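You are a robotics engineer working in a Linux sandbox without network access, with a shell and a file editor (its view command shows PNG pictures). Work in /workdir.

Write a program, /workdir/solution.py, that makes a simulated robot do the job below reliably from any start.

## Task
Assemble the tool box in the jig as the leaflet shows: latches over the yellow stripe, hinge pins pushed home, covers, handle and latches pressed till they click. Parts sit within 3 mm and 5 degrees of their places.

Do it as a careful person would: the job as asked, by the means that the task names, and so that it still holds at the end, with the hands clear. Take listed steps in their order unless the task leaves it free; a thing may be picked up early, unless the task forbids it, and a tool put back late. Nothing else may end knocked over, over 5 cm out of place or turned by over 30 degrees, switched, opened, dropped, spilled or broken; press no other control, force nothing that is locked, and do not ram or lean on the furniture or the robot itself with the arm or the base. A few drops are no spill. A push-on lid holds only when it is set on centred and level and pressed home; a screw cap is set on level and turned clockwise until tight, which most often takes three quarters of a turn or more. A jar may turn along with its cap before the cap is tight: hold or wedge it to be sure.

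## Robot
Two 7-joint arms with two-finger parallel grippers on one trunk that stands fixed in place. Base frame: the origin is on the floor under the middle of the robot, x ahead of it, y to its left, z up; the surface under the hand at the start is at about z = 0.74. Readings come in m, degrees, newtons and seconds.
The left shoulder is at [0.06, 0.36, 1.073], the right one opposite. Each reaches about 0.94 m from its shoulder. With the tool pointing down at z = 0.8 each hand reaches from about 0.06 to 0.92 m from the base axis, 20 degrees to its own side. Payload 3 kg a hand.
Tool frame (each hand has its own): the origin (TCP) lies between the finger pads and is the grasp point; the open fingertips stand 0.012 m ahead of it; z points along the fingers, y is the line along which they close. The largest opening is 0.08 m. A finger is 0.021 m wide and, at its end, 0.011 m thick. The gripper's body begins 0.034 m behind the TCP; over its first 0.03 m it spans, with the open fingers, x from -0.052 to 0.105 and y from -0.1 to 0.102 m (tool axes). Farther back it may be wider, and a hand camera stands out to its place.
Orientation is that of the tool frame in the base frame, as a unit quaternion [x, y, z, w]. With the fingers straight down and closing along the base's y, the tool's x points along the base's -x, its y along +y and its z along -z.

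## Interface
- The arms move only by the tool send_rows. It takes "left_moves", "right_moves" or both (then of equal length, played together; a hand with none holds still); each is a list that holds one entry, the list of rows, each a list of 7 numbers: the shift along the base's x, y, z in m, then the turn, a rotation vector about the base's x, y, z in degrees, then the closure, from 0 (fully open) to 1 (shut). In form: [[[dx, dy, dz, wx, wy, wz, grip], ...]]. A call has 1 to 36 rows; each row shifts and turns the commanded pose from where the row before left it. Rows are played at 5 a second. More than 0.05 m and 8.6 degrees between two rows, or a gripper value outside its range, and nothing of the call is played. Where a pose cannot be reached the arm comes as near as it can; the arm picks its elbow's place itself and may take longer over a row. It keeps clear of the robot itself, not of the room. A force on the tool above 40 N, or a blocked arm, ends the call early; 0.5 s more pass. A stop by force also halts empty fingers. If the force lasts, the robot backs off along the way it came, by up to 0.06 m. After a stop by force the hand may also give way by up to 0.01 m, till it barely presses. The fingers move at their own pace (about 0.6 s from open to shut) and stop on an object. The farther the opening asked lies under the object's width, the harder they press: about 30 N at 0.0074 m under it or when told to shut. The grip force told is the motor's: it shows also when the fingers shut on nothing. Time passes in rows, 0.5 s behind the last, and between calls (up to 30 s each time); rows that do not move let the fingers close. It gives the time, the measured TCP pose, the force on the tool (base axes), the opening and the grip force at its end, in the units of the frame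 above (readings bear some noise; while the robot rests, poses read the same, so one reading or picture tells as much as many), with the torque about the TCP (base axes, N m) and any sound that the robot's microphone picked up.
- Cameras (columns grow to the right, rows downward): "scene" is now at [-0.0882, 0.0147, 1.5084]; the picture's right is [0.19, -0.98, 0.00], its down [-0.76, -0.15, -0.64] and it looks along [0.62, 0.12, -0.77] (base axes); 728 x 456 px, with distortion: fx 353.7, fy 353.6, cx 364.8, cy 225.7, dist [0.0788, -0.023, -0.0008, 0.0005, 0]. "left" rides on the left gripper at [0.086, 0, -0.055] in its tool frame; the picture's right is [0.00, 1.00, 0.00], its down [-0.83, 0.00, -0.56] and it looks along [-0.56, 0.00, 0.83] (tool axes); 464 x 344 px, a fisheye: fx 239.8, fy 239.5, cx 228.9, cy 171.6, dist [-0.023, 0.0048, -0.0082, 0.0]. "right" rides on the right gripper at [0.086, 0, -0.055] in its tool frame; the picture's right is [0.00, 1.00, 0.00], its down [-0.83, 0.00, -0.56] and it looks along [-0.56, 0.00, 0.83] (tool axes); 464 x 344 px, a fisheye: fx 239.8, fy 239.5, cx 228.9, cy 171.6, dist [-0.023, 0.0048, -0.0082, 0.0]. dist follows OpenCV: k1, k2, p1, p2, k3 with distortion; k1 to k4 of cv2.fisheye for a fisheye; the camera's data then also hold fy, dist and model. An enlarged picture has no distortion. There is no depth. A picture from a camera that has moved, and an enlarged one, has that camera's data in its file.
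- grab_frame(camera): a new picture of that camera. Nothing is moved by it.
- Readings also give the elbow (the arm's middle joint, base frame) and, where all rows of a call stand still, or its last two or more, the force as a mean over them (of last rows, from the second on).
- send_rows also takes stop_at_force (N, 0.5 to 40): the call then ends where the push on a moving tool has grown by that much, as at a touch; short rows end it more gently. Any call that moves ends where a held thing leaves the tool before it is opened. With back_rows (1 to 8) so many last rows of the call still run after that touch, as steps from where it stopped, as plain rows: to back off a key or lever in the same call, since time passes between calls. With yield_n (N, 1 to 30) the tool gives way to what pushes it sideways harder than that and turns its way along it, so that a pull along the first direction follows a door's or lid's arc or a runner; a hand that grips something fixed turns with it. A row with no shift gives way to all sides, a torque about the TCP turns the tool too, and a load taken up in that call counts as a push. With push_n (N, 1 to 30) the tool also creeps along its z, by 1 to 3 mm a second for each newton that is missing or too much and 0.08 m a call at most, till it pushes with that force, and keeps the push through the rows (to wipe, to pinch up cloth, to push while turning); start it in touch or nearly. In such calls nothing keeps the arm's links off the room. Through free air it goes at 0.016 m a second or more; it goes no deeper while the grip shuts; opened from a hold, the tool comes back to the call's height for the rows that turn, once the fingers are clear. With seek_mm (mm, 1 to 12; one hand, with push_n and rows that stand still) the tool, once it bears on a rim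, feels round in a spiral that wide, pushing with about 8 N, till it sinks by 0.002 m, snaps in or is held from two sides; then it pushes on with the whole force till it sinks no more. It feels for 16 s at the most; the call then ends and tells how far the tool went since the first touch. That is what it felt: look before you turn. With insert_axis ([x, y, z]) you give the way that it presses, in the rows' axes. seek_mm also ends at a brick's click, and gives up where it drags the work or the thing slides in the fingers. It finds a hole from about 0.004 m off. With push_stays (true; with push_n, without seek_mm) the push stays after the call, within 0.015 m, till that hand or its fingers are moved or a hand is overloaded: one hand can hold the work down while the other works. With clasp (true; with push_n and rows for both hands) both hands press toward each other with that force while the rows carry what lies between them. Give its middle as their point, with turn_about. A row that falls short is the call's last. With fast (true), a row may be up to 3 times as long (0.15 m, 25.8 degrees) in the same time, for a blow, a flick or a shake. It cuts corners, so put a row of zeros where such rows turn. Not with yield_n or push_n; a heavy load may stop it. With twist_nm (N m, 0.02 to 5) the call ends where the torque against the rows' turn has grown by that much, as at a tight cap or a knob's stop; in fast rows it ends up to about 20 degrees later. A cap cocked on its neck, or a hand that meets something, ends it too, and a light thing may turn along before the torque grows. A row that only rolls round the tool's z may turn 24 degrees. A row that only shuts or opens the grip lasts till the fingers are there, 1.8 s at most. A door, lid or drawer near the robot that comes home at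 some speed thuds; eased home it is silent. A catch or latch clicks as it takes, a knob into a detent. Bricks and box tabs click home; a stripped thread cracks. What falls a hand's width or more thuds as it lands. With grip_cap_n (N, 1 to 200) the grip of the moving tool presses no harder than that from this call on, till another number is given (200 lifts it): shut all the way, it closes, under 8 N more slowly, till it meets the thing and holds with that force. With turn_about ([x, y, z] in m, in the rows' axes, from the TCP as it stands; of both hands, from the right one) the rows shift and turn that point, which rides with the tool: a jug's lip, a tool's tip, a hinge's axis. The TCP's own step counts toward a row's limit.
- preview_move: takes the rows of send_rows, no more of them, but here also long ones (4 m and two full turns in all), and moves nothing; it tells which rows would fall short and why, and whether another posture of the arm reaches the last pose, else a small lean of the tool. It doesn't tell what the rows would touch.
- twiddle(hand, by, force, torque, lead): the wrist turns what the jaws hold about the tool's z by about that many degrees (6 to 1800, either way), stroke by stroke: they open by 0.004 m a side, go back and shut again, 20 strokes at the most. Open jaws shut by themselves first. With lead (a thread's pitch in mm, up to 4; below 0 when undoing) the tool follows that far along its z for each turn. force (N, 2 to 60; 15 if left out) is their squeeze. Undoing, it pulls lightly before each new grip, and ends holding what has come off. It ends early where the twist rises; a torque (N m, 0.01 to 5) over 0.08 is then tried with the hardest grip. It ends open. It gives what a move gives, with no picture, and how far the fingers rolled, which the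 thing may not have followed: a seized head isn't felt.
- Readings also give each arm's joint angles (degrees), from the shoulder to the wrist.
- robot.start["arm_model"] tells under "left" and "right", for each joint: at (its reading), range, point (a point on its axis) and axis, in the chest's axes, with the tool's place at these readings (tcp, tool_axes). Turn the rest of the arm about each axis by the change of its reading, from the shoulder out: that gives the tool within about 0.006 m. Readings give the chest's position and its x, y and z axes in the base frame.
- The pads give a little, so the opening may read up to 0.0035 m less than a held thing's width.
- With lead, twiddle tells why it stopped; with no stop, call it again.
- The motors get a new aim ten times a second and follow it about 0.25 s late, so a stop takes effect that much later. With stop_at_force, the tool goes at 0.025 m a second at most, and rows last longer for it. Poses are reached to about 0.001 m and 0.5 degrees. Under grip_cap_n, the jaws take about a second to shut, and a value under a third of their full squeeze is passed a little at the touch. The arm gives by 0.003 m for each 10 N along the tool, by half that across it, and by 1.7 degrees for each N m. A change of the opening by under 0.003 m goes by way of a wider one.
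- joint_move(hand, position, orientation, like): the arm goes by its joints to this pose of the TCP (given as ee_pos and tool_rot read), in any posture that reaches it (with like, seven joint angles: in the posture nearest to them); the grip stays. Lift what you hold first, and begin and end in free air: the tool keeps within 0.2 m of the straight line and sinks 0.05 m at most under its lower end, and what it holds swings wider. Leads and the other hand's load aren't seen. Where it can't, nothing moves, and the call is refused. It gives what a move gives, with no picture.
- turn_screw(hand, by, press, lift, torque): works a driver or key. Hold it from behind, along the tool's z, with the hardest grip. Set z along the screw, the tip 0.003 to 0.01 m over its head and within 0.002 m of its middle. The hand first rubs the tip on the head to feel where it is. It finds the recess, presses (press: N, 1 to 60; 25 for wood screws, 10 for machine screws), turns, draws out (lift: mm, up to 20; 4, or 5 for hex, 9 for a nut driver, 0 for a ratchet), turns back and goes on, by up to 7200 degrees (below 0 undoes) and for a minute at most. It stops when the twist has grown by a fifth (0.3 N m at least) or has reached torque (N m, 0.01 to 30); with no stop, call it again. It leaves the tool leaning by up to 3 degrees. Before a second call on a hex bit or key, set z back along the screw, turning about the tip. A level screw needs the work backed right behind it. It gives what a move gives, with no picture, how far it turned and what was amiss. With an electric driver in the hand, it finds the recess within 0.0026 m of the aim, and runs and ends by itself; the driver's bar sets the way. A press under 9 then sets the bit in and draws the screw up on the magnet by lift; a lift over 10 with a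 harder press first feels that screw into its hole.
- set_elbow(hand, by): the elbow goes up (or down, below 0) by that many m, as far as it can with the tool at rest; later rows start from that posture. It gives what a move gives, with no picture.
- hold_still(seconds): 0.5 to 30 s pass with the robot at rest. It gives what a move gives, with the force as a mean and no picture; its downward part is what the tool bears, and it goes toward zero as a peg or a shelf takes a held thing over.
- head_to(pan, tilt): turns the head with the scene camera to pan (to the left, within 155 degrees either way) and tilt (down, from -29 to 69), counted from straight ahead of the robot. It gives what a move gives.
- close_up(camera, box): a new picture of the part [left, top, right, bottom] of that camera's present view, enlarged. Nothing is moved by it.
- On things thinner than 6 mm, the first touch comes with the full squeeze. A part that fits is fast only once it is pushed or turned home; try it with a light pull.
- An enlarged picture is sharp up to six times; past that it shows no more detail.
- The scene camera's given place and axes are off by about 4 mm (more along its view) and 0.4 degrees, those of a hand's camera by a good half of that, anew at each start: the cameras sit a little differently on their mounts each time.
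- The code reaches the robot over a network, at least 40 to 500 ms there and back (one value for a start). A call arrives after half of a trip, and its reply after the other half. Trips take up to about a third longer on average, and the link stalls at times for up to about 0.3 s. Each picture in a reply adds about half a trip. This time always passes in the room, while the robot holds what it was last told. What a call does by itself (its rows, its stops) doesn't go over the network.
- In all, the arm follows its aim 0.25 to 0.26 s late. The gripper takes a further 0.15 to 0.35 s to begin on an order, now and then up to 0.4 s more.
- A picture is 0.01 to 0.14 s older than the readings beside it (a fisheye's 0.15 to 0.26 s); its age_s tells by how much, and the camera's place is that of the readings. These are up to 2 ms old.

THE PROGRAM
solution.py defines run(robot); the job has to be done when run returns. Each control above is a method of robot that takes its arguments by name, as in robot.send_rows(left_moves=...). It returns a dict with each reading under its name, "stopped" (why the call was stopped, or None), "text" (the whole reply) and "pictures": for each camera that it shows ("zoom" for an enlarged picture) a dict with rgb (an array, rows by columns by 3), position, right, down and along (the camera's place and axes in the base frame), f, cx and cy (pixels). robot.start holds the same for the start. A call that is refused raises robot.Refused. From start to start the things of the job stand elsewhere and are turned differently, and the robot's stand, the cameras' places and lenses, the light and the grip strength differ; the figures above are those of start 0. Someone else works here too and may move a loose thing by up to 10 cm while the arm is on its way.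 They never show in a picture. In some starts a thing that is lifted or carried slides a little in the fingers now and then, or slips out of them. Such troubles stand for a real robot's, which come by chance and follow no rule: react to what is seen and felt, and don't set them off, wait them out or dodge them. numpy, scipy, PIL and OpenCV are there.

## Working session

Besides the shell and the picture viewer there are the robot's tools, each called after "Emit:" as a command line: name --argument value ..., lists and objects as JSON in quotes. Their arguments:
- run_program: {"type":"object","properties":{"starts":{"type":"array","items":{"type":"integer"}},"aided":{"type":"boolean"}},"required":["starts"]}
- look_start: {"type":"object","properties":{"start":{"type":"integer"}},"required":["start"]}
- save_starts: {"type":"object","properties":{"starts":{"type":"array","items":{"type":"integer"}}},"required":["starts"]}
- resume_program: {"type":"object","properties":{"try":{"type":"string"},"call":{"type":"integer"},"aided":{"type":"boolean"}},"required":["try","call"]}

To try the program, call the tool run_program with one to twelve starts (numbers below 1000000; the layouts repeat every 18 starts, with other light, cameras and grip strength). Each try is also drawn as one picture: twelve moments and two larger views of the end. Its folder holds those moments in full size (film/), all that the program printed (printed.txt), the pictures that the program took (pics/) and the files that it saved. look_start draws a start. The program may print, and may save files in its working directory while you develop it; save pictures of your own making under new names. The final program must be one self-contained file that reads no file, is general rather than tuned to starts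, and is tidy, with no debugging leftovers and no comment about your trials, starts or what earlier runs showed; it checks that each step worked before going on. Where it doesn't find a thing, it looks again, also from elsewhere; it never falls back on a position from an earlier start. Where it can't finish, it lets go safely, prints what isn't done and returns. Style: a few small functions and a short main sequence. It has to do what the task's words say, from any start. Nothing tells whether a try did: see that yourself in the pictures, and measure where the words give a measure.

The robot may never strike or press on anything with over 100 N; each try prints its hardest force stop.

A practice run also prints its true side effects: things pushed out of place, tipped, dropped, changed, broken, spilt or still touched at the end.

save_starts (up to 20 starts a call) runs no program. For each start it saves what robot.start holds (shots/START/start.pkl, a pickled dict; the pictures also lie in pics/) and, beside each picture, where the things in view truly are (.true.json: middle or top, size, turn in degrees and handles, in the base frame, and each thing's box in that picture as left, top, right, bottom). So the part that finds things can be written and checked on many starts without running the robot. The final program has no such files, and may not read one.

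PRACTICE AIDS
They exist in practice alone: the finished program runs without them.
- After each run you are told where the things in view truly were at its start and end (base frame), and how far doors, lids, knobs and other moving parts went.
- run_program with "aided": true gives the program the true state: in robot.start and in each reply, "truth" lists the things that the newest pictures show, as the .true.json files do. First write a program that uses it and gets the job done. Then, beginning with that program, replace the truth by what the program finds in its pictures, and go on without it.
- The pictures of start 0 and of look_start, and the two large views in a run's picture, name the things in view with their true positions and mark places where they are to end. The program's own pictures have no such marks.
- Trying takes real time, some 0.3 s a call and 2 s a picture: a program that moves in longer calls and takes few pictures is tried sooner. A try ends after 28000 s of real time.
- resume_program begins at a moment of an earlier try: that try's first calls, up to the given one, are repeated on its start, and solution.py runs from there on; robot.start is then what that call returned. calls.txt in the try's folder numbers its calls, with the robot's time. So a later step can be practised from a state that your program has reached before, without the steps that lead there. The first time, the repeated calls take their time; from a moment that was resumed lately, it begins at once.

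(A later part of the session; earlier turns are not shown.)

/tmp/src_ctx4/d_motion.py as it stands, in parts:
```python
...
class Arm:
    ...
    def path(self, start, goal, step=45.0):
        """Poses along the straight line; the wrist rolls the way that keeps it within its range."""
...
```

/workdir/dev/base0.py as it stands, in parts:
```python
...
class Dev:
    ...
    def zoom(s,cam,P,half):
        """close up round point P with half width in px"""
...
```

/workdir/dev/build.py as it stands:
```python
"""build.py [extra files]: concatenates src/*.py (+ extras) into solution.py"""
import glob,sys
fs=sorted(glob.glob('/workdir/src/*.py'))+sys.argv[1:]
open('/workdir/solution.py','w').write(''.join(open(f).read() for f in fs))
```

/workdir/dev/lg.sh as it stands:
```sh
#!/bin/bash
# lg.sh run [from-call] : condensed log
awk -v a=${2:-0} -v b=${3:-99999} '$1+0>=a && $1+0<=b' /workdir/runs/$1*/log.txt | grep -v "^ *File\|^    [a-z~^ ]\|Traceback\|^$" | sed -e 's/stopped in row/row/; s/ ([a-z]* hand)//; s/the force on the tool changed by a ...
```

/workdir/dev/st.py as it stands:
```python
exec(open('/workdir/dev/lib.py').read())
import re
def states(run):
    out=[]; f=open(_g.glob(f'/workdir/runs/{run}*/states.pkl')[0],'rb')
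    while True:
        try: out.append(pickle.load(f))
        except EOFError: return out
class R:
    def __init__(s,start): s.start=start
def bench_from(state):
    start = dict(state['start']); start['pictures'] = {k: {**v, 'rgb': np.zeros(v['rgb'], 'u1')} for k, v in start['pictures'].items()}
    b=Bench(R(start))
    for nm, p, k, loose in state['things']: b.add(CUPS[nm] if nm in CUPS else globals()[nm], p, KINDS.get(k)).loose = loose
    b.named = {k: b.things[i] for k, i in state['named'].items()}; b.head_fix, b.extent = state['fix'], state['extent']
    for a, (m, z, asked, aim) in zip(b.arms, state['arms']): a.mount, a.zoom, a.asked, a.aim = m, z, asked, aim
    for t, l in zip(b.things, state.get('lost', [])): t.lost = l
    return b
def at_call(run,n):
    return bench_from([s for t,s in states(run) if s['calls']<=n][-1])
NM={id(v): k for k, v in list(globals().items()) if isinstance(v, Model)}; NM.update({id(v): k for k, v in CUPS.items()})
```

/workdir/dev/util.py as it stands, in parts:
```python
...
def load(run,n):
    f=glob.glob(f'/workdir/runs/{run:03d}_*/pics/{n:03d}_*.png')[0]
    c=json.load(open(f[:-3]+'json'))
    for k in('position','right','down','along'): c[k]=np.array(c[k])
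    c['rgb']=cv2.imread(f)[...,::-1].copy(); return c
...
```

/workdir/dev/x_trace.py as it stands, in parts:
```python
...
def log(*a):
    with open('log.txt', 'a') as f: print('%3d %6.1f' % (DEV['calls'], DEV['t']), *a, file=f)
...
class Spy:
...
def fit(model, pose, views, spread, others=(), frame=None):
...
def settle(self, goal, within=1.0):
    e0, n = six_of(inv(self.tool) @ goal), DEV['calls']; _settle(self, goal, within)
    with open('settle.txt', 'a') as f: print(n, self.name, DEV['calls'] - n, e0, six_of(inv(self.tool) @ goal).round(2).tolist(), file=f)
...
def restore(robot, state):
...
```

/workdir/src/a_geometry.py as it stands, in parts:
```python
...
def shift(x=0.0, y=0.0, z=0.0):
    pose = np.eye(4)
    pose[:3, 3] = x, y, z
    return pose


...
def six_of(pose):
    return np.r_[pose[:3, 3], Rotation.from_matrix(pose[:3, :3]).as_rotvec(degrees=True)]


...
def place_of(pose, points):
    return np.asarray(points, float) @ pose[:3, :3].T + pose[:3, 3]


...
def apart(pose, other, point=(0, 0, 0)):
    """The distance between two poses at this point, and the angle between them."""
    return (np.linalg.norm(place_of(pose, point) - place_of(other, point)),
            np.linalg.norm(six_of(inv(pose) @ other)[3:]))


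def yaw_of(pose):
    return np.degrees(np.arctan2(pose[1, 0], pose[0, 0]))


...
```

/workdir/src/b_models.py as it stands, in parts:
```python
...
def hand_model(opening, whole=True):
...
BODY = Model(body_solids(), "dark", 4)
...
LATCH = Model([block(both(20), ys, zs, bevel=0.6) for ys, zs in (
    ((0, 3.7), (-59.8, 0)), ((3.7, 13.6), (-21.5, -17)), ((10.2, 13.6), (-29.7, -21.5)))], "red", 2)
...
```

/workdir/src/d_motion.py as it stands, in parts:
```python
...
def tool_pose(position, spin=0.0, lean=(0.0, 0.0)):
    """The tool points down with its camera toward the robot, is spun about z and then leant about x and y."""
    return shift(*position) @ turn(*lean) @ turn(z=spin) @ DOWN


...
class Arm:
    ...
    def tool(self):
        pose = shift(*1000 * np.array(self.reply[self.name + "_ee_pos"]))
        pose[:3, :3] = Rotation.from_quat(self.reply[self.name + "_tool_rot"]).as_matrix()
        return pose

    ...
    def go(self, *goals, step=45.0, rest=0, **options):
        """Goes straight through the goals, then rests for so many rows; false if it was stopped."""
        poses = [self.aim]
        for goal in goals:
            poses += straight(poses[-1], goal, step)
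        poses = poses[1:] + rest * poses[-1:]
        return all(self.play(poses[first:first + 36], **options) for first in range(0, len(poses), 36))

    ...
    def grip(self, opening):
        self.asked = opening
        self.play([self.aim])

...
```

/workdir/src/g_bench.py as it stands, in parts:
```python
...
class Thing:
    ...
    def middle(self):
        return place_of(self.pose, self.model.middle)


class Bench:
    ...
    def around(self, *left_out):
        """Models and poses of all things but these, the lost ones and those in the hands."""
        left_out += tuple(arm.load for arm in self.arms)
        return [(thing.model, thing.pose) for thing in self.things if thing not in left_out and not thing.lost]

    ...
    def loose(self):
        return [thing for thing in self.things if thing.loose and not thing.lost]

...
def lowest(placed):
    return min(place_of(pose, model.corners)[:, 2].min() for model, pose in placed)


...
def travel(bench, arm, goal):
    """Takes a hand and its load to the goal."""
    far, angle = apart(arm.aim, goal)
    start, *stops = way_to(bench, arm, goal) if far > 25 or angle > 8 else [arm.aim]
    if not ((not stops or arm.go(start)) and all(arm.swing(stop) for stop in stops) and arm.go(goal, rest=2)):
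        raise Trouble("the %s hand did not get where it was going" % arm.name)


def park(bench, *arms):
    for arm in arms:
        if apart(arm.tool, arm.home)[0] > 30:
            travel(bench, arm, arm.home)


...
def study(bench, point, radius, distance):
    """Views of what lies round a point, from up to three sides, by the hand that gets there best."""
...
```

View /workdir/pics/m.png

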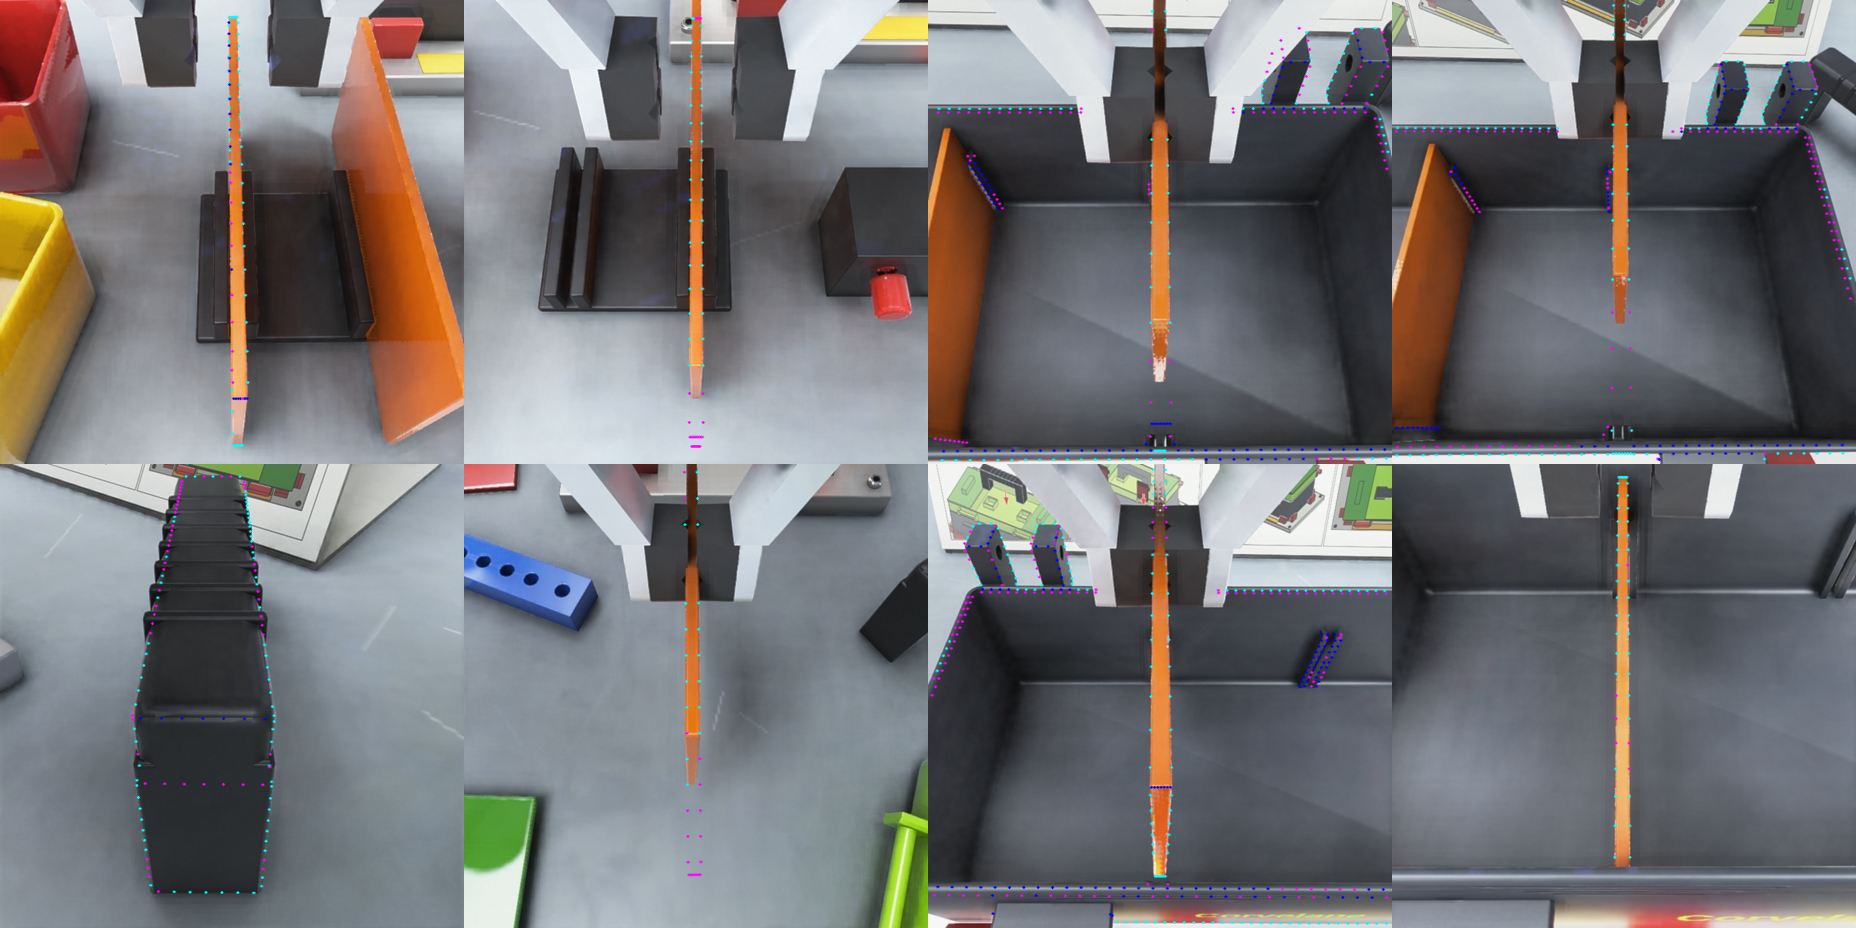

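```bash
cd /workdir && cat dev/t.py dev/fits.py dev/tune.py; ls runs; ls runs/009_start0/pics | head -20; ls runs/019_start9/pics | head -12
```

```text
exec(open('/workdir/dev/lib.py').read())
J={0:(615,100),1:(765,100),2:(615,0),3:(715,0),4:(615,-50),5:(665,0),6:(665,-50),7:(615,50),8:(765,0)}
ims=[]; out={}
names={id(v):k for k,v in globals().items() if isinstance(v,Model)}; names.update({id(v):k for k,v in CUPS.items()})
for s in map(int,sys.argv[1:]):
    z=zooms(f'009_start{s}'); V=[View(p,camera_pose(p)) for p in z][:4]; v=V[0]
    t=time.time(); b=Bench(Fake(s))
    def calibrate(b):
        for th in b.things[:3]: th.pose=shift(*J[s],752)@turn(z=-90)
    find_station(b,V); first_survey(b,V)
    ims.append(draw(v,b.around(),b.around())[0:330])
    fix=shift(*J[s],752)@turn(z=-90)@inv(b.named['jig'].pose)
    T=truth(s); line='fix %s'%(place_of(b.head_fix,(*J[s],752))-(*J[s],752))
    for th in b.things: th.pose=fix@th.pose
    out[s]=[(names[id(th.model)],th.pose,th.kind and th.kind.name) for th in b.things]
    for th in b.things[3:]:
        name=th.kind.name.split()[-1] if th.kind else names[id(th.model)]; c=th.middle; p=th.pose
        tt=[x for x in T if name in x['name'].split()[-1]]
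        if tt:
            x=min(tt,key=lambda x:np.linalg.norm(np.array(x['centre'][:2])*1000-c[:2])); e='%d,%d'%(np.linalg.norm(np.array(x['centre'][:2])*1000-c[:2]),wrap((yaw_of(p)-x['yaw'])*(1 if name in('body','lid','latch') else 2)))
        else: e='%d,%d,%d'%(*(p[:2,3]-J[s]),yaw_of(p))
        line+=' %s[%s]'%(name[:5],e)
    print(s,round(time.time()-t),line)
save([i[:,40:690] for i in ims],3,'/workdir/pics/s%s.png'%sys.argv[1])
pickle.dump(out,open('/tmp/benches%s.pkl'%sys.argv[1],'wb'))
"""fits.py run pic[:model] ... : draws logged fits (prior pose in a second tile with -p)"""
exec(open('/workdir/dev/lib.py').read())
def model_of(nm): return CUPS[nm] if nm in CUPS else globals()[nm]
def load_fits(run):
    import glob
    d=glob.glob(f'/workdir/runs/{run}*')[0]; out=[]
    with open(d+'/fits.pkl','rb') as f:
        while True:
            try: out.append(pickle.load(f))
            except EOFError: break
    calls=[l for l in open(d+'/calls.txt') if l.strip() and l.split()[0].rstrip(':.').isdigit()]
    zs=sorted(glob.glob(d+'/pics/*zoom.png'),key=lambda f:int(os.path.basename(f).split('_')[0]))
    ns=[int(l.split()[0].rstrip(':.')) for l in calls if 'close_up' in l]
    return out,dict(zip(ns[-len(zs):],zs)),(ns[-len(zs)] if zs else 0)
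def case(rec,pics,off=0):
    n,nm,prior,spread,others,frame,res,cam,tool,op,f=rec
    p=pic(pics[n+off]); v=View(p,cam,tool,op,f/p['f'])
    return v,model_of(nm),prior,spread,[(model_of(m) if m!='hand' else hand_model(40),q) for m,q in others],frame,res
if __name__=='__main__':
    recs,pics,_=load_fits(sys.argv[1]); ims=[]
    off=0
    for a in sys.argv[2:]:
        n=int(a.split(':')[0]); rs=[r for r in recs if r[0]==n and (':' not in a or r[1]==a.split(':')[1])]
        im=None
        for r in {r[1]:r for r in rs}.values():
            v,m,prior,sp,oth,fr,res=case(r,pics,off); im=draw(v,[(m,res)],oth,im)
        ims.append(im)
    save(ims,min(4,len(ims)),rot=True)
import sys; _A=sys.argv; sys.argv=sys.argv[:1]
exec(open('/workdir/dev/fits.py').read().split("if __name__")[0])
sys.argv=_A
def cases(run,name,ns=None):
    recs,pics,_=load_fits(run); d={}
    for r in recs:
        if r[1]==name and (ns is None or r[0] in ns): d[r[0]]=r
    return {n:case(r,pics) for n,r in d.items()}
def tune(build,p0,groups,sig=1.0,rounds=(3,2,1.5,1.5)):
    """groups: list of (pose, spread, [(view, others)])"""
    keys=list(p0); p=np.array([p0[k] for k in keys],float); poses=[g[0] for g in groups]; tot=np.zeros((len(groups),6))
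    for blur in rounds:
        m=build(**dict(zip(keys,p))); ms=[build(**dict(zip(keys,p+0.01*e))) for e in np.eye(len(p))]
        n=len(p)+6*len(groups); H=np.zeros((n,n)); g=np.zeros(n)
        H[:len(p),:len(p)]=np.eye(len(p))/sig**2; g[:len(p)]=-(p-list(p0.values()))/sig**2; q=[]
        for i,(pose,spread,vs) in enumerate(groups):
            at=pose@nudge(tot[i]); sl=slice(len(p)+6*i,len(p)+6*i+6); sp=np.array(spread,float)
            H[sl,sl]+=np.diag(sp**-2); g[sl]-=tot[i]/sp**2
            for v,oth in vs:
                e=Edges(v,m,at,list(oth)+hand_in(v),2.5); eye=place_of(inv(at),v.pose[:3,3])
                off,w=e.trust(blur*max(1,e.scale/4)); w=w/max(1,(e.scale/3)**2); J=np.zeros((len(off),n)); J[:,sl]=e.slopes(at)
                for k,mk in enumerate(ms):
                    if len(mk.marks)==len(m.marks): J[:,k]=e.moved(place_of(at,mk.edge_points(eye,e.chosen)[0]))/0.01
                H+=J.T@(J*w[:,None]); g+=J.T@(off*w); q.append(e.matched().mean())
        d=np.linalg.solve(H,g); p+=d[:len(p)]; tot+=d[len(p):].reshape(-1,6)
    sd=np.sqrt(np.diag(np.linalg.inv(H)))
    print(' '.join(f'{k}={v:.2f}±{s:.2f}' for k,v,s in zip(keys,p,sd)),'q',np.round(np.mean(q),2)); print(tot.round(2).tolist())
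    return build(**dict(zip(keys,p))),[g[0]@nudge(t) for g,t in zip(groups,tot)]
002_start0
003_start0
004_start0
005_start0
006_start0
007_start0
008_start0
009_start0
009_start1
009_start2
009_start3
009_start4
009_start5
009_start6
009_start7
009_start8
010_start0
011_start0
011_start5
011_start7
011_start9
012_start0
012_start5
013_start0
013_start13
013_start5
014_start0
015_start0
016_start3
016_start4
016_start5
016_start7
017_start3
017_start5
018_start0
018_start3
018_start4
018_start7
019_start0
019_start3
019_start6
019_start9
000_left.json
000_left.png
000_right.json
000_right.png
000_scene.json
000_scene.png
002_zoom.json
002_zoom.png
003_zoom.json
003_zoom.png
004_zoom.json
004_zoom.png
005_zoom.json
005_zoom.png
007_zoom.json
007_zoom.png
000_left.json
000_left.png
000_right.json
000_right.png
000_scene.json
000_scene.png
008_zoom.json
008_zoom.png
009_zoom.json
009_zoom.png
010_zoom.json
010_zoom.png
```

```bash
cd /workdir && cat > /tmp/a.py <<'E'
exec(open('/workdir/dev/st.py').read())
for d in sorted(_g.glob('/workdir/runs/01[6-9]*')):
    run=os.path.basename(d)
    try: S=states(run)
    except Exception as e: print(run,e); continue
    s=S[0][1]; j=s['things'][0][1][:2,3]
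    print(run,j.round(),[(nm[:4],tuple(np.int32((p[:2,3]-j).round()).tolist())) for nm,p,k,l in s['things'] if nm in('RAIL','RACK','PIN_BLOCK','DIVIDER','LEAFLET')])
E
python /tmp/a.py; W=200 bash dev/lg.sh 019_start9 0 110 | head -40
```

```text
016_start3 [715.   0.] [('LEAF', (170, 48)), ('DIVI', (-176, 187)), ('DIVI', (-176, 143)), ('RACK', (-176, 165)), ('PIN_', (-183, 60)), ('RAIL', (-208, -86))]
016_start4 [615. -50.] [('LEAF', (206, -8)), ('DIVI', (-175, 187)), ('DIVI', (-175, 144)), ('RACK', (-175, 165)), ('PIN_', (-183, 60)), ('RAIL', (-211, -83))]
016_start5 [665.   0.] [('LEAF', (178, -84)), ('DIVI', (-177, 187)), ('DIVI', (-177, 143)), ('RACK', (-177, 165)), ('PIN_', (-184, 60)), ('RAIL', (-211, -84))]
016_start7 [615.  50.] [('LEAF', (205, -32)), ('DIVI', (-178, 187)), ('DIVI', (-177, 143)), ('RACK', (-177, 165)), ('PIN_', (-184, 60)), ('RAIL', (-212, -91))]
017_start3 list index out of range
017_start5 list index out of range
018_start0 [615. 100.] [('LEAF', (194, -15)), ('DIVI', (-178, 187)), ('DIVI', (-178, 143)), ('RACK', (-178, 165)), ('PIN_', (-185, 60)), ('RAIL', (-206, -85))]
018_start3 [715.  -0.] [('LEAF', (170, 49)), ('DIVI', (-176, 143)), ('DIVI', (-177, 187)), ('RACK', (-176, 165)), ('PIN_', (-183, 60)), ('RAIL', (-209, -86))]
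018_start4 [615. -50.] [('LEAF', (206, -8)), ('DIVI', (-175, 143)), ('DIVI', (-177, 187)), ('RACK', (-176, 165)), ('PIN_', (-183, 60)), ('RAIL', (-210, -83))]
018_start7 [615.  50.] [('LEAF', (205, -32)), ('DIVI', (-177, 187)), ('DIVI', (-177, 143)), ('RACK', (-177, 165)), ('PIN_', (-184, 60)), ('RAIL', (-212, -91))]
019_start0 [615. 100.] [('LEAF', (194, -15)), ('DIVI', (-178, 143)), ('DIVI', (-178, 187)), ('RACK', (-178, 165)), ('PIN_', (-185, 61)), ('RAIL', (-210, -85))]
019_start3 [715.  -0.] [('LEAF', (169, 48)), ('DIVI', (-176, 187)), ('DIVI', (-176, 143)), ('RACK', (-176, 165)), ('PIN_', (-183, 60)), ('RAIL', (-210, -85))]
019_start6 [665. -50.] [('LEAF', (200, 12)), ('DIVI', (-176, 187)), ('DIVI', (-192, 143)), ('RACK', (-184, 165)), ('PIN_', (-184, 61)), ('RAIL', (-211, -85))]
019_start9 [715. 100.] [('LEAF', (150, 6)), ('DIVI', (-177, 187)), ('DIVI', (-177, 144)), ('RACK', (-177, 166)), ('PIN_', (-184, 61)), ('RAIL', (-155, -32))]
 14 16.2 fit JIG pic 14 d [-4.8 0.4 1.1 -0.2 0.2 0.1] q 0.96 0.79 mid [717.2 100.2 762.1] yaw -90.0
 18 21.3 fit JIG pic 18 d [-7.1 -1.3 1.4 -0 -0.2 0.1] q 0.95 0.83 mid [715.6 102.5 762.4] yaw -90.0
 22 25.2 fit JIG pic 22 d [-6.3 -1.1 0.4 0.2 -0.1 0.3] q 0.97 0.77 mid [715.7 101.6 761.4] yaw -89.8
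 26 30.1 fit JIG pic 26 d [-5.5 -3.9 1.1 0.1 -0.2 0.2] q 0.98 0.83 mid [712.9 100.9 762.1] yaw -90.0
 33 40.2 fit JIG pic 33 d [-5.3 -1.1 -0.1 -0 0.3 0.2] q 0.98 0.81 mid [715.8 100.7 760.9] yaw -90.0
 37 45.2 fit JIG pic 37 d [-5.8 -2.2 -0.8 0.1 0.1 -0.2] q 0.97 0.84 mid [714.6 101.2 760.2] yaw -90.3
 41 49.0 fit JIG pic 41 d [-5 -1.7 -0.1 -0.1 0.1 0.2] q 0.98 0.84 mid [715.1 100.4 760.9] yaw -89.9
 45 54.1 fit JIG pic 45 d [-4.1 -2.4 -0.4 -0.1 -0.2 0.1] q 0.96 0.78 mid [714.5 99.5 760.6] yaw -90.1
 47 58.2 unlike right [0 -1 0 112 0 64 -52] [8 0 -8 112 0 64 -52]
 49 62.3 calibrated [([-2.89, 0.58, 1.42, -0.07, 0.21, 0.2], np.float64(1.0)), ([1.05, -0.52, -0.95, -0.11, -0.35, -0.16], np.float64(1.0004))] [715.06, 99.75, 752.47, 0.04, -0.03, -90.05]
 49 62.3 === assemble body [0 0 0] real 139
 53 98.0 fit red pic 53 d [0 0 0 -0 0 -0] q 0.00 0.00 mid [609.7 403.2 769.1] yaw 101.9
 53 98.0 fit BODY pic 53 d [-1.2 0.1 0 0.1 -0 -0] q 0.68 0.67 mid [787.1 495.4 784.5] yaw 68.4
 53 98.0 pick BODY@[787 495 785] Hold(left c0.6 w2 at [731 515 802] spin 68 lean [11 -5] post [-11 43 0 98 -18 33 71])
 56 104.4 closed 2.8 of 2.5 F [-0.1 1 0]
 57 105.6 insert Hold(left c2.2 w2 at [779 102 814] spin -90 lean [-12 -0] post [17 55 0 71 14 49 -81]) JIG@[715 100 761] [0 0 0 0 0 0]
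 63 115.1 fit BODY pic 63 d [-0.2 -0.1 -0 0.2 0.1 -0] q 0.76 0.66 mid [719.5 100.1 827.1] yaw -90.2
 63 115.1 fit JIG pic 63 d [-0 -0 -0 -0 -0 0] q 0.00 0.00 mid [715 99.8 761.5] yaw -90.0
 65 119.4 let go [0.4 -0.1 -0.1 -0.3 -0.3 -0.1] F [-2.3 1.3 2.9]
 69 123.6 fit BODY pic 69 d [0.2 -0.3 0.1 -0.3 0.1 0] q 0.84 0.64 mid [718.8 99.4 796.9] yaw -90.1
 69 123.6 === assemble divider [-43 0 4] real 213
 73 131.8 fit DIVIDER pic 73 d [0.1 -0.8 -0 0 0 0.2] q 0.83 0.27 mid [538.6 242.8 772] yaw -90.0
 73 131.8 pick DIVIDER@[539 243 772] Hold(left c0.2 w3 at [541 243 797] spin 0 lean [-0 12] post [13 24 0 128 4 38 9])
 76 137.8 closed 2.0 of 3 F [0.1 0 1.2]
 77 139.0 insert Hold(left c0.8 w3 at [717 143 809] spin 0 lean [0 12] post [17 50 0 78 4 62 15]) BODY@[719 100 797] [-43 0 4 0 0 0]
 82 145.1 fit DIVIDER pic 82 d [0.5 -0.1 0.3 -0.1 -0.3 -0] q 0.87 0.77 mid [715.1 142.7 860.3] yaw -89.9
 82 145.1 fit BODY pic 82 d [0.6 -0.3 -0.1 0 -0 -0.1] q 0.75 0.56 mid [718.6 99 796.9] yaw -90.2
 84 151.1 let go [-42.3 -0.2 3.7 0.2 0.2 0.2] F [-1.8 1.8 5.8]
 88 155.3 fit DIVIDER pic 88 d [-0.1 -0.3 0.2 -0.1 -0 -0.1] q 0.90 0.00 mid [714.5 142.1 784.4] yaw -90.0
 88 155.3 === assemble divider [43 0 4] real 263
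 92 161.3 fit DIVIDER pic 92 d [0.7 -0.4 0.1 0 -0 -0] q 0.93 0.68 mid [538.4 286.7 772.1] yaw -90.0
 92 161.3 pick DIVIDER@[538 287 772] Hold(left c0.2 w3 at [541 287 797] spin 0 lean [-0 12] post [8 23 0 130 2 37 5])
 95 166.5 closed 2.0 of 3 F [0.7 0.2 -0.1]
 96 167.7 insert Hold(left c0.9 w3 at [712 56 809] spin 179 lean [-0 -12] post [25 45 0 94 -10 29 -146]) BODY@[719 99 797] [43 0 4 0 0 0]
102 176.8 fit DIVIDER pic 102 d [0.4 -0.1 0.2 0.2 -0.2 0.1] q 0.87 0.77 mid [714.3 56.7 860] yaw 90.0
102 176.8 fit BODY pic 102 d [-0.5 -0 0.1 -0 -0 0] q 0.84 0.40 mid [718.7 99.9 797] yaw -90.1
104 182.8 let go [42.9 -0.7 3.7 -0.3 0.4 180] F [-0.5 0.3 5.4]
108 187.3 fit DIVIDER pic 108 d [-0.1 0.4 -0.1 -0.1 -0 0] q 0.88 0.87 mid [714 56.9 784.1] yaw 89.9
108 187.3 === assemble yellow cup [-87 31 4] real 306
```

```bash
cd /workdir && python - <<'E'
import cv2,glob,numpy as np
ims=[]
for r in ('019_start9','019_start6','019_start3','018_start7'):
    f=sorted(glob.glob(f'runs/{r}/pics/*zoom.png'))[2]; im=cv2.imread(f); print(im.shape); ims.append(cv2.resize(im,(728,453)))
cv2.imwrite('pics/m.png',np.vstack([np.hstack(ims[:2]),np.hstack(ims[2:])]))
E
```

```text
(453, 728, 3)
(453, 728, 3)
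(453, 728, 3)
(453, 728, 3)
```

View /workdir/pics/m.png

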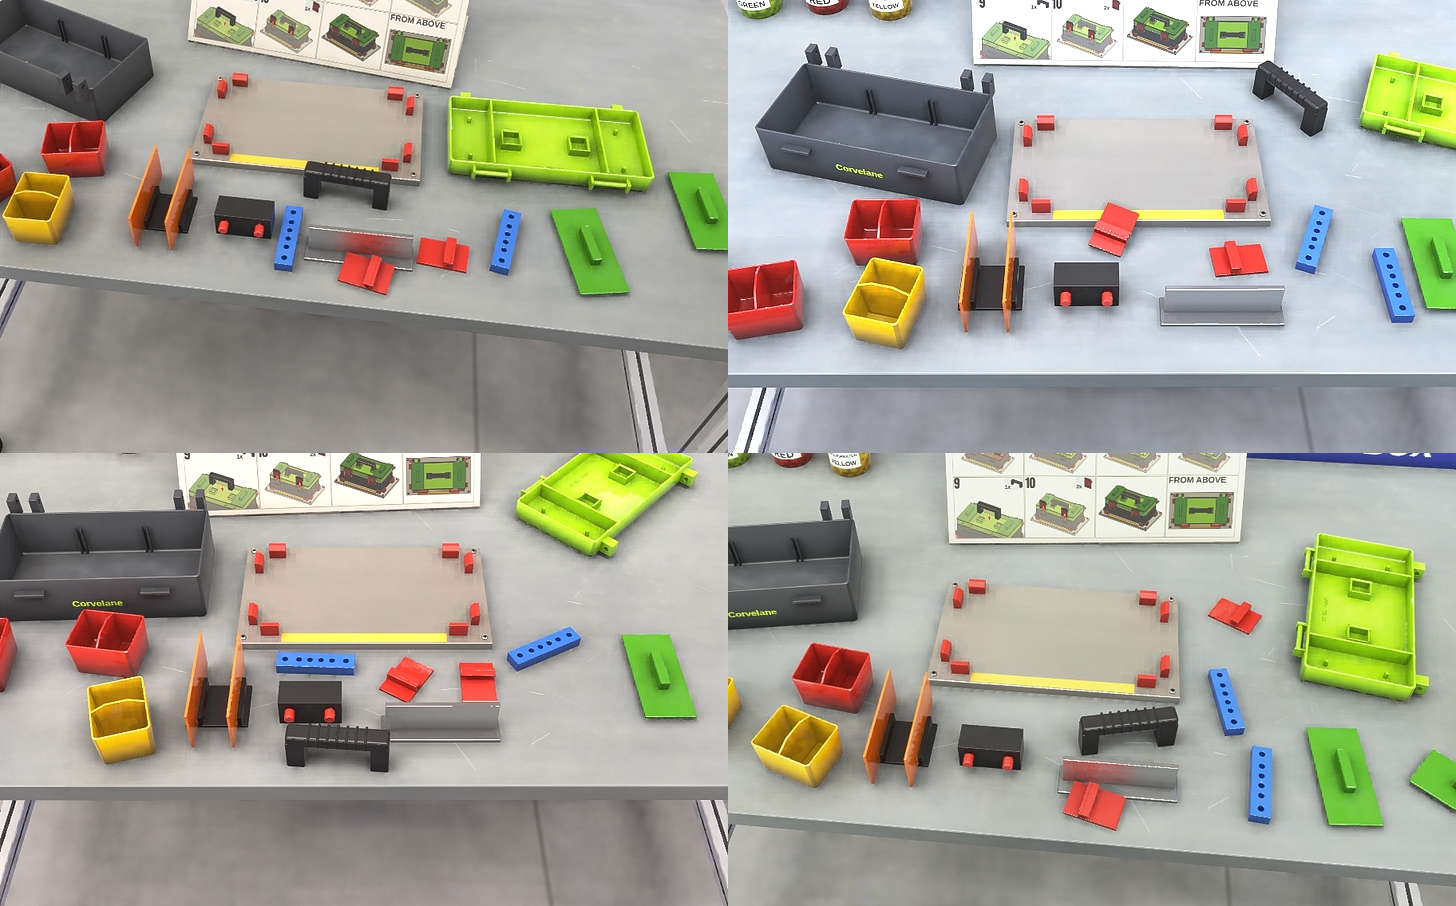

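```bash
cd /workdir && cat > dev/x_probe.py <<'E'
def run(robot):
    robot = Spy(robot)
    S = []
    f = open('/workdir/runs/019_start9/states.pkl', 'rb')
    while True:
        try: S.append(pickle.load(f))
        except EOFError: break
    b = restore(robot, [s for t, s in S if s['calls'] == 69][0])
    arm = b.arms[0]; arm.asked = 0
    wall = 715 - 62.5
    def probe(tag, tool):
        arm.go(shift(z=max(0, 850 - arm.aim[2, 3])) @ arm.aim)
        travel(b, arm, tool) if apart(arm.aim, tool)[1] > 8 else None
        arm.go(tool, step=15, rest=1)
        arm.go(shift(z=-15) @ tool, step=5, rest=1)
        hit = not arm.go(shift(z=770 - tool[2, 3]) @ tool, step=5, stop_at_force=3)
        t = arm.tool
        log('PROBE', tag, 'off %.1f depth %.1f' % (t[0, 3] - wall, 820 - t[2, 3]), hit)
    for x0 in (12, 14, 17, 21, 26, 32, 40, 50, 60, 72, 84, 96, 106):
        probe('cam', tool_pose((wall + x0, 100, 850), 0))
    for x0 in (13, 15, 18, 22, 26):
        probe('side', tool_pose((wall + x0, 100, 850), -90))
    for x0 in (12, 14, 17, 21, 26, 32, 40, 50, 58):
        probe('back', tool_pose((715 + 62.5 - x0, 100, 850), 0))
E
sed -n 1,200p dev/x_explore.py | head -30; python dev/build.py dev/x_trace.py dev/x_probe.py; sed -n 66,72p runs/019_start9/calls.txt | cut -c1-150
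```

```text
SKIP = {0: ('divider', 'yellow cup', 'red cup'), 1: ('divider', 'yellow cup', 'red cup')}
def _run(robot):
    bench = Bench(robot)
    prepare(bench)
    skip = ('divider', 'yellow cup', 'red cup') + ('holder', 'cover', 'handle') if abs(bench.named['jig'].pose[0, 3] - 615) < 20 else ()
    for name, parent, slot in STEPS:
        if name in skip: continue
        try:
            for part in shut_in(bench, BODY if name == "body" else FINISHED_BOX) if name in ("body", "lid") else ():
                set_aside(bench, part)
            assemble(bench, KINDS[name], bench.named[parent], slot)
        except Trouble as e:
            log('TROUBLE', e); print(name, e)
            for arm in bench.arms:
                part, arm.load = arm.load, None
                if part:
                    part.pose, part.loose = bench.named[parent].pose @ slot, False
                    arm.grip(arm.opening + 7)
                arm.go(shift(z=50) @ arm.aim, step=10)
            for part in bench.of_kind(KINDS[name]):
                if apart(part.pose, bench.named[parent].pose @ slot)[0] < 15:
                    part.loose = False; bench.named[name] = part
    park(bench, *bench.arms)
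66 121.0 s send_rows
67 122.2 s send_rows
68 123.6 s send_rows
69 123.7 s close_up
70 127.6 s send_rows
71 130.5 s joint_move
72 131.8 s send_rows
```

```bash
cd /workdir && sed -i 's/72, 84, 96, 106)/72, 84, 92)/; s/tool_pose((715 + 62.5 - x0, 100, 850), 0)/tool_pose((wall + x0, 100, 850), 179)/' dev/x_probe.py && python dev/build.py dev/x_trace.py dev/x_probe.py
```

```text
(no output)
```

Emit:
resume_program --try "019_start9" --call 69

```text
start 9: the program ran to its end; ended at 306 s after 113 calls; force stops 0; side effects: none; picture: runs/020_start9/film.png
truly, at the start (base frame, m): tool box body middle [0.787, 0.496, 0.784], turned 68.0 degrees; small box lid middle [0.718, -0.221, 0.756], turned -90.0 degrees; divider middle [0.538, 0.287, 0.772], turned -90.0 degrees; divider middle [0.538, 0.243, 0.772], turned -90.0 degrees; parts cup middle [0.557, 0.648, 0.769], turned -147.0 degrees; parts cup middle [0.504, 0.414, 0.769], turned -179.0 degrees; parts cup middle [0.549, 0.511, 0.769], turned -126.0 degrees; parts cup middle [0.609, 0.403, 0.769], turned -79.0 degrees; hinge pin middle [0.525, 0.182, 0.765], turned -90.0 degrees; bit holder middle [0.514, 0.102, 0.747], turned 89.0 degrees; hinge pin middle [0.525, 0.138, 0.765], turned -90.0 degrees; bit holder middle [0.544, -0.162, 0.747], turned -102.0 degrees; compartment cover middle [0.545, -0.262, 0.75], turned -79.0 degrees; clip latch middle [0.517, -0.087, 0.747], turned -6.0 degrees; compartment cover middle [0.63, -0.416, 0.75], turned 94.0 degrees; clip latch middle [0.474, 0.004, 0.75], turned -12.0 degrees
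truly, at the end (base frame, m): tool box body middle [0.718, 0.099, 0.796], turned -90.0 degrees; small box lid middle [0.718, -0.221, 0.756], turned -90.0 degrees; divider middle [0.538, 0.287, 0.772], turned -90.0 degrees; divider middle [0.538, 0.243, 0.772], turned -90.0 degrees; parts cup middle [0.557, 0.648, 0.769], turned -147.0 degrees; parts cup middle [0.504, 0.414, 0.769], turned -179.0 degrees; parts cup middle [0.549, 0.511, 0.769], turned -126.0 degrees; parts cup middle [0.609, 0.403, 0.769], turned -79.0 degrees; hinge pin middle [0.525, 0.182, 0.765], turned -90.0 degrees; bit holder middle [0.514, 0.102, 0.747], turned 89.0 degrees; hinge pin middle [0.525, 0.138, 0.765], turned -90.0 degrees; bit holder middle [0.544, -0.162, 0.747], turned -102.0 degrees; compartment cover middle [0.545, -0.262, 0.75], turned -79.0 degrees; clip latch middle [0.517, -0.087, 0.747], turned -6.0 degrees; compartment cover middle [0.63, -0.416, 0.75], turned 94.0 degrees; clip latch middle [0.474, 0.004, 0.75], turned -12.0 degrees
```

```bash
cd /workdir; grep "PROBE" runs/020_start9/log.txt; tail -3 runs/020_start9/log.txt
```

```text
 76  134.3 PROBE cam off 12.2 depth 22.8 True
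 80  140.7 PROBE cam off 14.4 depth 23.8 True
 84  147.1 PROBE cam off 17.8 depth 24.7 True
 88  153.5 PROBE cam off 21.7 depth 26.5 True
 92  160.0 PROBE cam off 26.1 depth 28.6 True
 96  166.7 PROBE cam off 32.8 depth 33.0 True
100  173.8 PROBE cam off 41.6 depth 41.7 True
104  180.8 PROBE cam off 50.9 depth 49.2 False
108  187.9 PROBE cam off 60.3 depth 49.4 False
112  194.9 PROBE cam off 71.7 depth 50.1 False
116  201.9 PROBE cam off 84.1 depth 38.1 True
120  208.5 PROBE cam off 92.2 depth 29.1 True
127  219.0 PROBE side off 13.7 depth 1.9 True
131  224.3 PROBE side off 14.5 depth 2.0 True
135  229.5 PROBE side off 17.5 depth 2.2 True
139  235.8 PROBE side off 21.8 depth 30.5 True
143  242.3 PROBE side off 26.0 depth 28.3 True
150  252.7 PROBE back off 11.3 depth 1.8 True
154  258.9 PROBE back off 13.6 depth 22.9 True
158  265.3 PROBE back off 18.4 depth 24.5 True
162  271.6 PROBE back off 21.0 depth 25.5 True
166  278.1 PROBE back off 25.9 depth 27.7 True
170  284.7 PROBE back off 33.2 depth 32.4 True
174  291.8 PROBE back off 40.0 depth 38.8 True
178  298.9 PROBE back off 49.6 depth 43.1 True
182  306.0 PROBE back off 58.3 depth 50.9 False
178  298.9    ! left stopped in row 14 (left hand): TOUCH [] at [702.1 100.  776.9] F [-0.3, -0.4, -0.1] w 0.0
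178  298.9 PROBE back off 49.6 depth 43.1 True
182  306.0 PROBE back off 58.3 depth 50.9 False
```

```bash
cd /workdir && python - <<'E'
s=open('dev/x_probe.py').read()
s=s[:s.index("    for x0 in (12, 14")]
s=s.replace("def probe(tag, tool):","def probe(tag, tool, low=770):").replace("770 - tool","low - tool").replace("arm.go(tool, step=15, rest=1)","arm.settle(tool, 0.4)").replace("'off %.1f depth %.1f' % (t[0, 3] - wall, 820 - t[2, 3])","'off %.1f y %.1f depth %.1f w %.1f' % (t[0, 3] - wall, t[1, 3], 820 - t[2, 3], arm.opening)")
s+='''    found = fit(BODY, b.named['body'].pose, study(b, np.array([700, 100, 800.]), 150, 260), (0.7, 0.7, 0.3, 0.1, 0.1, 0.3), b.around(b.named['body']))
    log('BODY', six_of(found.pose)); arm.asked = 0
    park(b, b.arms[1]); travel(b, arm, tool_pose((wall + 20, 100, 850), 0))
    for x0 in (9.5, 10.5, 11.2, 12, 13):
        probe('cam', tool_pose((wall + x0, 100, 850), 0))
    for y in (15, 30, 45, 60, 80, 96, 108):
        probe('palm', tool_pose((715, -30 - y - 12, 850), 0), 785)
    for x0 in (10, 11.5, 18.5, 19.5, 20.5, 21.5, 23, 30, 36, 45):
        probe('side', tool_pose((wall + x0, 100, 850), -90))
    arm.grip(20)
    for x0 in (-1.2, 6.5, 25, 29, 31, 33):
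        probe('open', tool_pose((wall + x0, 100, 850), -90))
    arm.grip(70)
    for x0 in (-1.2, 30):
        probe('open', tool_pose((wall + x0, 100, 850), -90))
'''
open('dev/x_probe.py','w').write(s)
E
python dev/build.py dev/x_trace.py dev/x_probe.py
```

```text
(no output)
```

Emit:
resume_program --try "019_start9" --call 69

```text
start 9: the program ran to its end; ended at 390 s after 213 calls; force stops 0; side effects: tb body is still touched; picture: runs/021_start9/film.png
truly, at the start (base frame, m): tool box body middle [0.787, 0.496, 0.784], turned 68.0 degrees; small box lid middle [0.718, -0.221, 0.756], turned -90.0 degrees; divider middle [0.538, 0.287, 0.772], turned -90.0 degrees; divider middle [0.538, 0.243, 0.772], turned -90.0 degrees; parts cup middle [0.557, 0.648, 0.769], turned -147.0 degrees; parts cup middle [0.504, 0.414, 0.769], turned -179.0 degrees; parts cup middle [0.549, 0.511, 0.769], turned -126.0 degrees; parts cup middle [0.609, 0.403, 0.769], turned -79.0 degrees; hinge pin middle [0.525, 0.182, 0.765], turned -90.0 degrees; bit holder middle [0.514, 0.102, 0.747], turned 89.0 degrees; hinge pin middle [0.525, 0.138, 0.765], turned -90.0 degrees; bit holder middle [0.544, -0.162, 0.747], turned -102.0 degrees; compartment cover middle [0.545, -0.262, 0.75], turned -79.0 degrees; clip latch middle [0.517, -0.087, 0.747], turned -6.0 degrees; compartment cover middle [0.63, -0.416, 0.75], turned 94.0 degrees; clip latch middle [0.474, 0.004, 0.75], turned -12.0 degrees
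truly, at the end (base frame, m): tool box body middle [0.719, 0.1, 0.796], turned -90.0 degrees; small box lid middle [0.718, -0.221, 0.756], turned -90.0 degrees; divider middle [0.538, 0.287, 0.772], turned -90.0 degrees; divider middle [0.538, 0.243, 0.772], turned -90.0 degrees; parts cup middle [0.557, 0.648, 0.769], turned -147.0 degrees; parts cup middle [0.504, 0.414, 0.769], turned -179.0 degrees; parts cup middle [0.549, 0.511, 0.769], turned -126.0 degrees; parts cup middle [0.609, 0.403, 0.769], turned -79.0 degrees; hinge pin middle [0.525, 0.182, 0.765], turned -90.0 degrees; bit holder middle [0.514, 0.102, 0.747], turned 89.0 degrees; hinge pin middle [0.525, 0.138, 0.765], turned -90.0 degrees; bit holder middle [0.544, -0.162, 0.747], turned -102.0 degrees; compartment cover middle [0.545, -0.262, 0.75], turned -79.0 degrees; clip latch middle [0.517, -0.087, 0.747], turned -6.0 degrees; compartment cover middle [0.63, -0.416, 0.75], turned 94.0 degrees; clip latch middle [0.474, 0.004, 0.75], turned -12.0 degrees
```

```bash
cd /workdir; grep "PROBE\|BODY" runs/021_start9/log.txt; tail -3 runs/021_start9/log.txt
```

```text
 81  136.2    fit BODY pic 73 d [ 0.4  0.7 -0.1  0.1  0.1  0.1] q 0.76 0.81 mid [719.6  99.2 796.9] yaw -90.0
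 81  136.2 BODY [715.7  99.3 752.4   0.2   0.  -90. ]
 91  149.3 PROBE cam off 9.1 y 100.5 depth -13.9 w 0.4 True
 98  156.0 PROBE cam off 10.4 y 99.9 depth -14.1 w 0.4 True
105  163.4 PROBE cam off 12.0 y 100.4 depth 2.1 w 0.4 True
112  171.6 PROBE cam off 13.2 y 100.3 depth 23.3 w 0.4 True
117  178.7 PROBE cam off 13.0 y 99.9 depth 23.5 w 0.4 True
124  193.9 PROBE palm off 63.1 y -58.4 depth 32.0 w 0.4 True
130  202.6 PROBE palm off 62.8 y -72.3 depth 29.4 w 0.4 True
137  211.9 PROBE palm off 62.0 y -87.0 depth 28.6 w 0.4 True
143  220.6 PROBE palm off 63.2 y -101.0 depth 31.5 w 0.4 True
149  228.3 PROBE palm off 57.8 y -118.0 depth 2.0 w 0.4 True
154  233.5 PROBE palm off 54.8 y -123.3 depth -14.9 w 0.4 True
161  239.7 PROBE palm off 53.0 y -127.2 depth -24.8 w 0.4 True
168  249.1 PROBE side off 9.7 y 99.4 depth -14.1 w 0.4 True
175  256.4 PROBE side off 13.0 y 100.1 depth 2.1 w 0.4 True
182  264.1 PROBE side off 18.5 y 99.3 depth 2.2 w 0.4 True
189  271.5 PROBE side off 19.6 y 99.3 depth 2.2 w 0.4 True
194  278.7 PROBE side off 20.9 y 99.7 depth 31.3 w 0.4 True
200  286.8 PROBE side off 21.8 y 99.5 depth 31.0 w 0.4 True
207  295.6 PROBE side off 23.6 y 100.7 depth 29.9 w 0.4 True
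214  304.4 PROBE side off 30.0 y 99.9 depth 26.3 w 0.4 True
221  312.9 PROBE side off 36.2 y 100.2 depth 23.8 w 0.4 True
228  321.7 PROBE side off 44.7 y 100.7 depth 22.0 w 0.4 True
236  333.9 PROBE open off -0.9 y 100.0 depth 32.1 w 19.9 True
243  342.8 PROBE open off 6.5 y 100.5 depth 31.9 w 19.9 True
247  348.5 PROBE open off 25.4 y 100.7 depth 1.9 w 19.9 True
254  355.9 PROBE open off 28.3 y 99.5 depth 2.2 w 19.9 True
261  363.1 PROBE open off 32.1 y 99.5 depth 2.0 w 19.9 True
268  370.5 PROBE open off 31.4 y 100.5 depth 2.0 w 19.9 True
276  381.1 PROBE open off -1.2 y 101.1 depth 18.2 w 70.2 True
282  390.0 PROBE open off 29.8 y 99.9 depth 26.5 w 70.2 True
276  381.1 PROBE open off -1.2 y 101.1 depth 18.2 w 70.2 True
282  390.0    ! left stopped in row 11 (left hand): TOUCH [] at [682.3  99.9 793.5] F [-0.3, 0.0, 0.2] w 70.2
282  390.0 PROBE open off 29.8 y 99.9 depth 26.5 w 70.2 True
```

```bash
cd /workdir
cat > dev/x_drag.py <<'E'
def run(robot):
    robot = Spy(robot)
    S = []
    f = open('/workdir/runs/019_start9/states.pkl', 'rb')
    while True:
        try: S.append(pickle.load(f))
        except EOFError: break
    b = restore(robot, [s for t, s in S if s['calls'] == 69][0])
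    park(b, b.arms[0])
    arm = b.arms[1]; arm.asked = 0
    def drag(point, spin, lean, move, push):
        tool = tool_pose(point, spin, lean) @ shift(z=-12)
        tool = shift(z=point[2] - lowest([(hand_model(0), tool)])) @ tool
        travel(b, arm, shift(z=10) @ tool)
        arm.go(shift(z=-4) @ tool, step=3, stop_at_force=3)
        log('touch', arm.tool[:3, 3], tool[:3, 3], arm.force)
        arm.go(arm.aim, rest=5, push_n=push); log('pushed', arm.tool[:3, 3], arm.aim[:3, 3], arm.force, arm.reply['text'][-300:])
        arm.aim = arm.tool
        arm.go(shift(*move) @ arm.aim, step=4, push_n=push); log('dragged', arm.tool[:3, 3], arm.aim[:3, 3], arm.force)
        arm.aim = arm.tool
        arm.go(shift(z=25) @ arm.aim, rest=2); log('up', arm.tool[:3, 3], arm.aim[:3, 3])
    drag((544, -162, 754), 0, (0, 0), (-50, 0, 0), 4)
    drag((545, -262, 761), 0, (0, 30), (-50, 0, 0), 4)
    L = [p for p in b.loose() if p.model is LATCH]
    for p in L: log(p.middle, yaw_of(p.pose), place_of(p.pose, (0, 3.7, -47)), place_of(p.pose, (0, 13.6, -23)))
    p = min(L, key=lambda p: p.middle[1])
    drag(place_of(p.pose, (0, 13.6, -23.3)), 0, (0, 25), (30, -30, 0), 4)
    p = max(L, key=lambda p: p.middle[1])
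    drag(place_of(p.pose, (0, 13.6, -23.3)), 0, (0, -25), (-15, -20, 0), 4)
    park(b, arm)
E
python dev/build.py dev/x_trace.py dev/x_drag.py
```

```text
(no output)
```

Emit:
resume_program --try "019_start9" --call 69

```text
start 9: the program ran to its end; ended at 186 s after 35 calls; force stops 0; side effects: none; picture: runs/022_start9/film.png
truly, at the start (base frame, m): tool box body middle [0.787, 0.496, 0.784], turned 68.0 degrees; small box lid middle [0.718, -0.221, 0.756], turned -90.0 degrees; divider middle [0.538, 0.287, 0.772], turned -90.0 degrees; divider middle [0.538, 0.243, 0.772], turned -90.0 degrees; parts cup middle [0.557, 0.648, 0.769], turned -147.0 degrees; parts cup middle [0.504, 0.414, 0.769], turned -179.0 degrees; parts cup middle [0.549, 0.511, 0.769], turned -126.0 degrees; parts cup middle [0.609, 0.403, 0.769], turned -79.0 degrees; hinge pin middle [0.525, 0.182, 0.765], turned -90.0 degrees; bit holder middle [0.514, 0.102, 0.747], turned 89.0 degrees; hinge pin middle [0.525, 0.138, 0.765], turned -90.0 degrees; bit holder middle [0.544, -0.162, 0.747], turned -102.0 degrees; compartment cover middle [0.545, -0.262, 0.75], turned -79.0 degrees; clip latch middle [0.517, -0.087, 0.747], turned -6.0 degrees; compartment cover middle [0.63, -0.416, 0.75], turned 94.0 degrees; clip latch middle [0.474, 0.004, 0.75], turned -12.0 degrees
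truly, at the end (base frame, m): tool box body middle [0.719, 0.099, 0.796], turned -90.0 degrees; small box lid middle [0.718, -0.221, 0.756], turned -90.0 degrees; divider middle [0.538, 0.287, 0.772], turned -90.0 degrees; divider middle [0.538, 0.243, 0.772], turned -90.0 degrees; parts cup middle [0.557, 0.648, 0.769], turned -147.0 degrees; parts cup middle [0.504, 0.414, 0.769], turned -179.0 degrees; parts cup middle [0.549, 0.511, 0.769], turned -126.0 degrees; parts cup middle [0.609, 0.403, 0.769], turned -79.0 degrees; hinge pin middle [0.525, 0.182, 0.765], turned -90.0 degrees; bit holder middle [0.514, 0.102, 0.747], turned 89.0 degrees; hinge pin middle [0.525, 0.138, 0.765], turned -90.0 degrees; bit holder middle [0.502, -0.162, 0.747], turned -102.0 degrees; compartment cover middle [0.527, -0.262, 0.75], turned -79.0 degrees; clip latch middle [0.546, -0.116, 0.747], turned -5.0 degrees; compartment cover middle [0.63, -0.416, 0.75], turned 94.0 degrees; clip latch middle [0.469, -0.004, 0.75], turned -11.0 degrees
```

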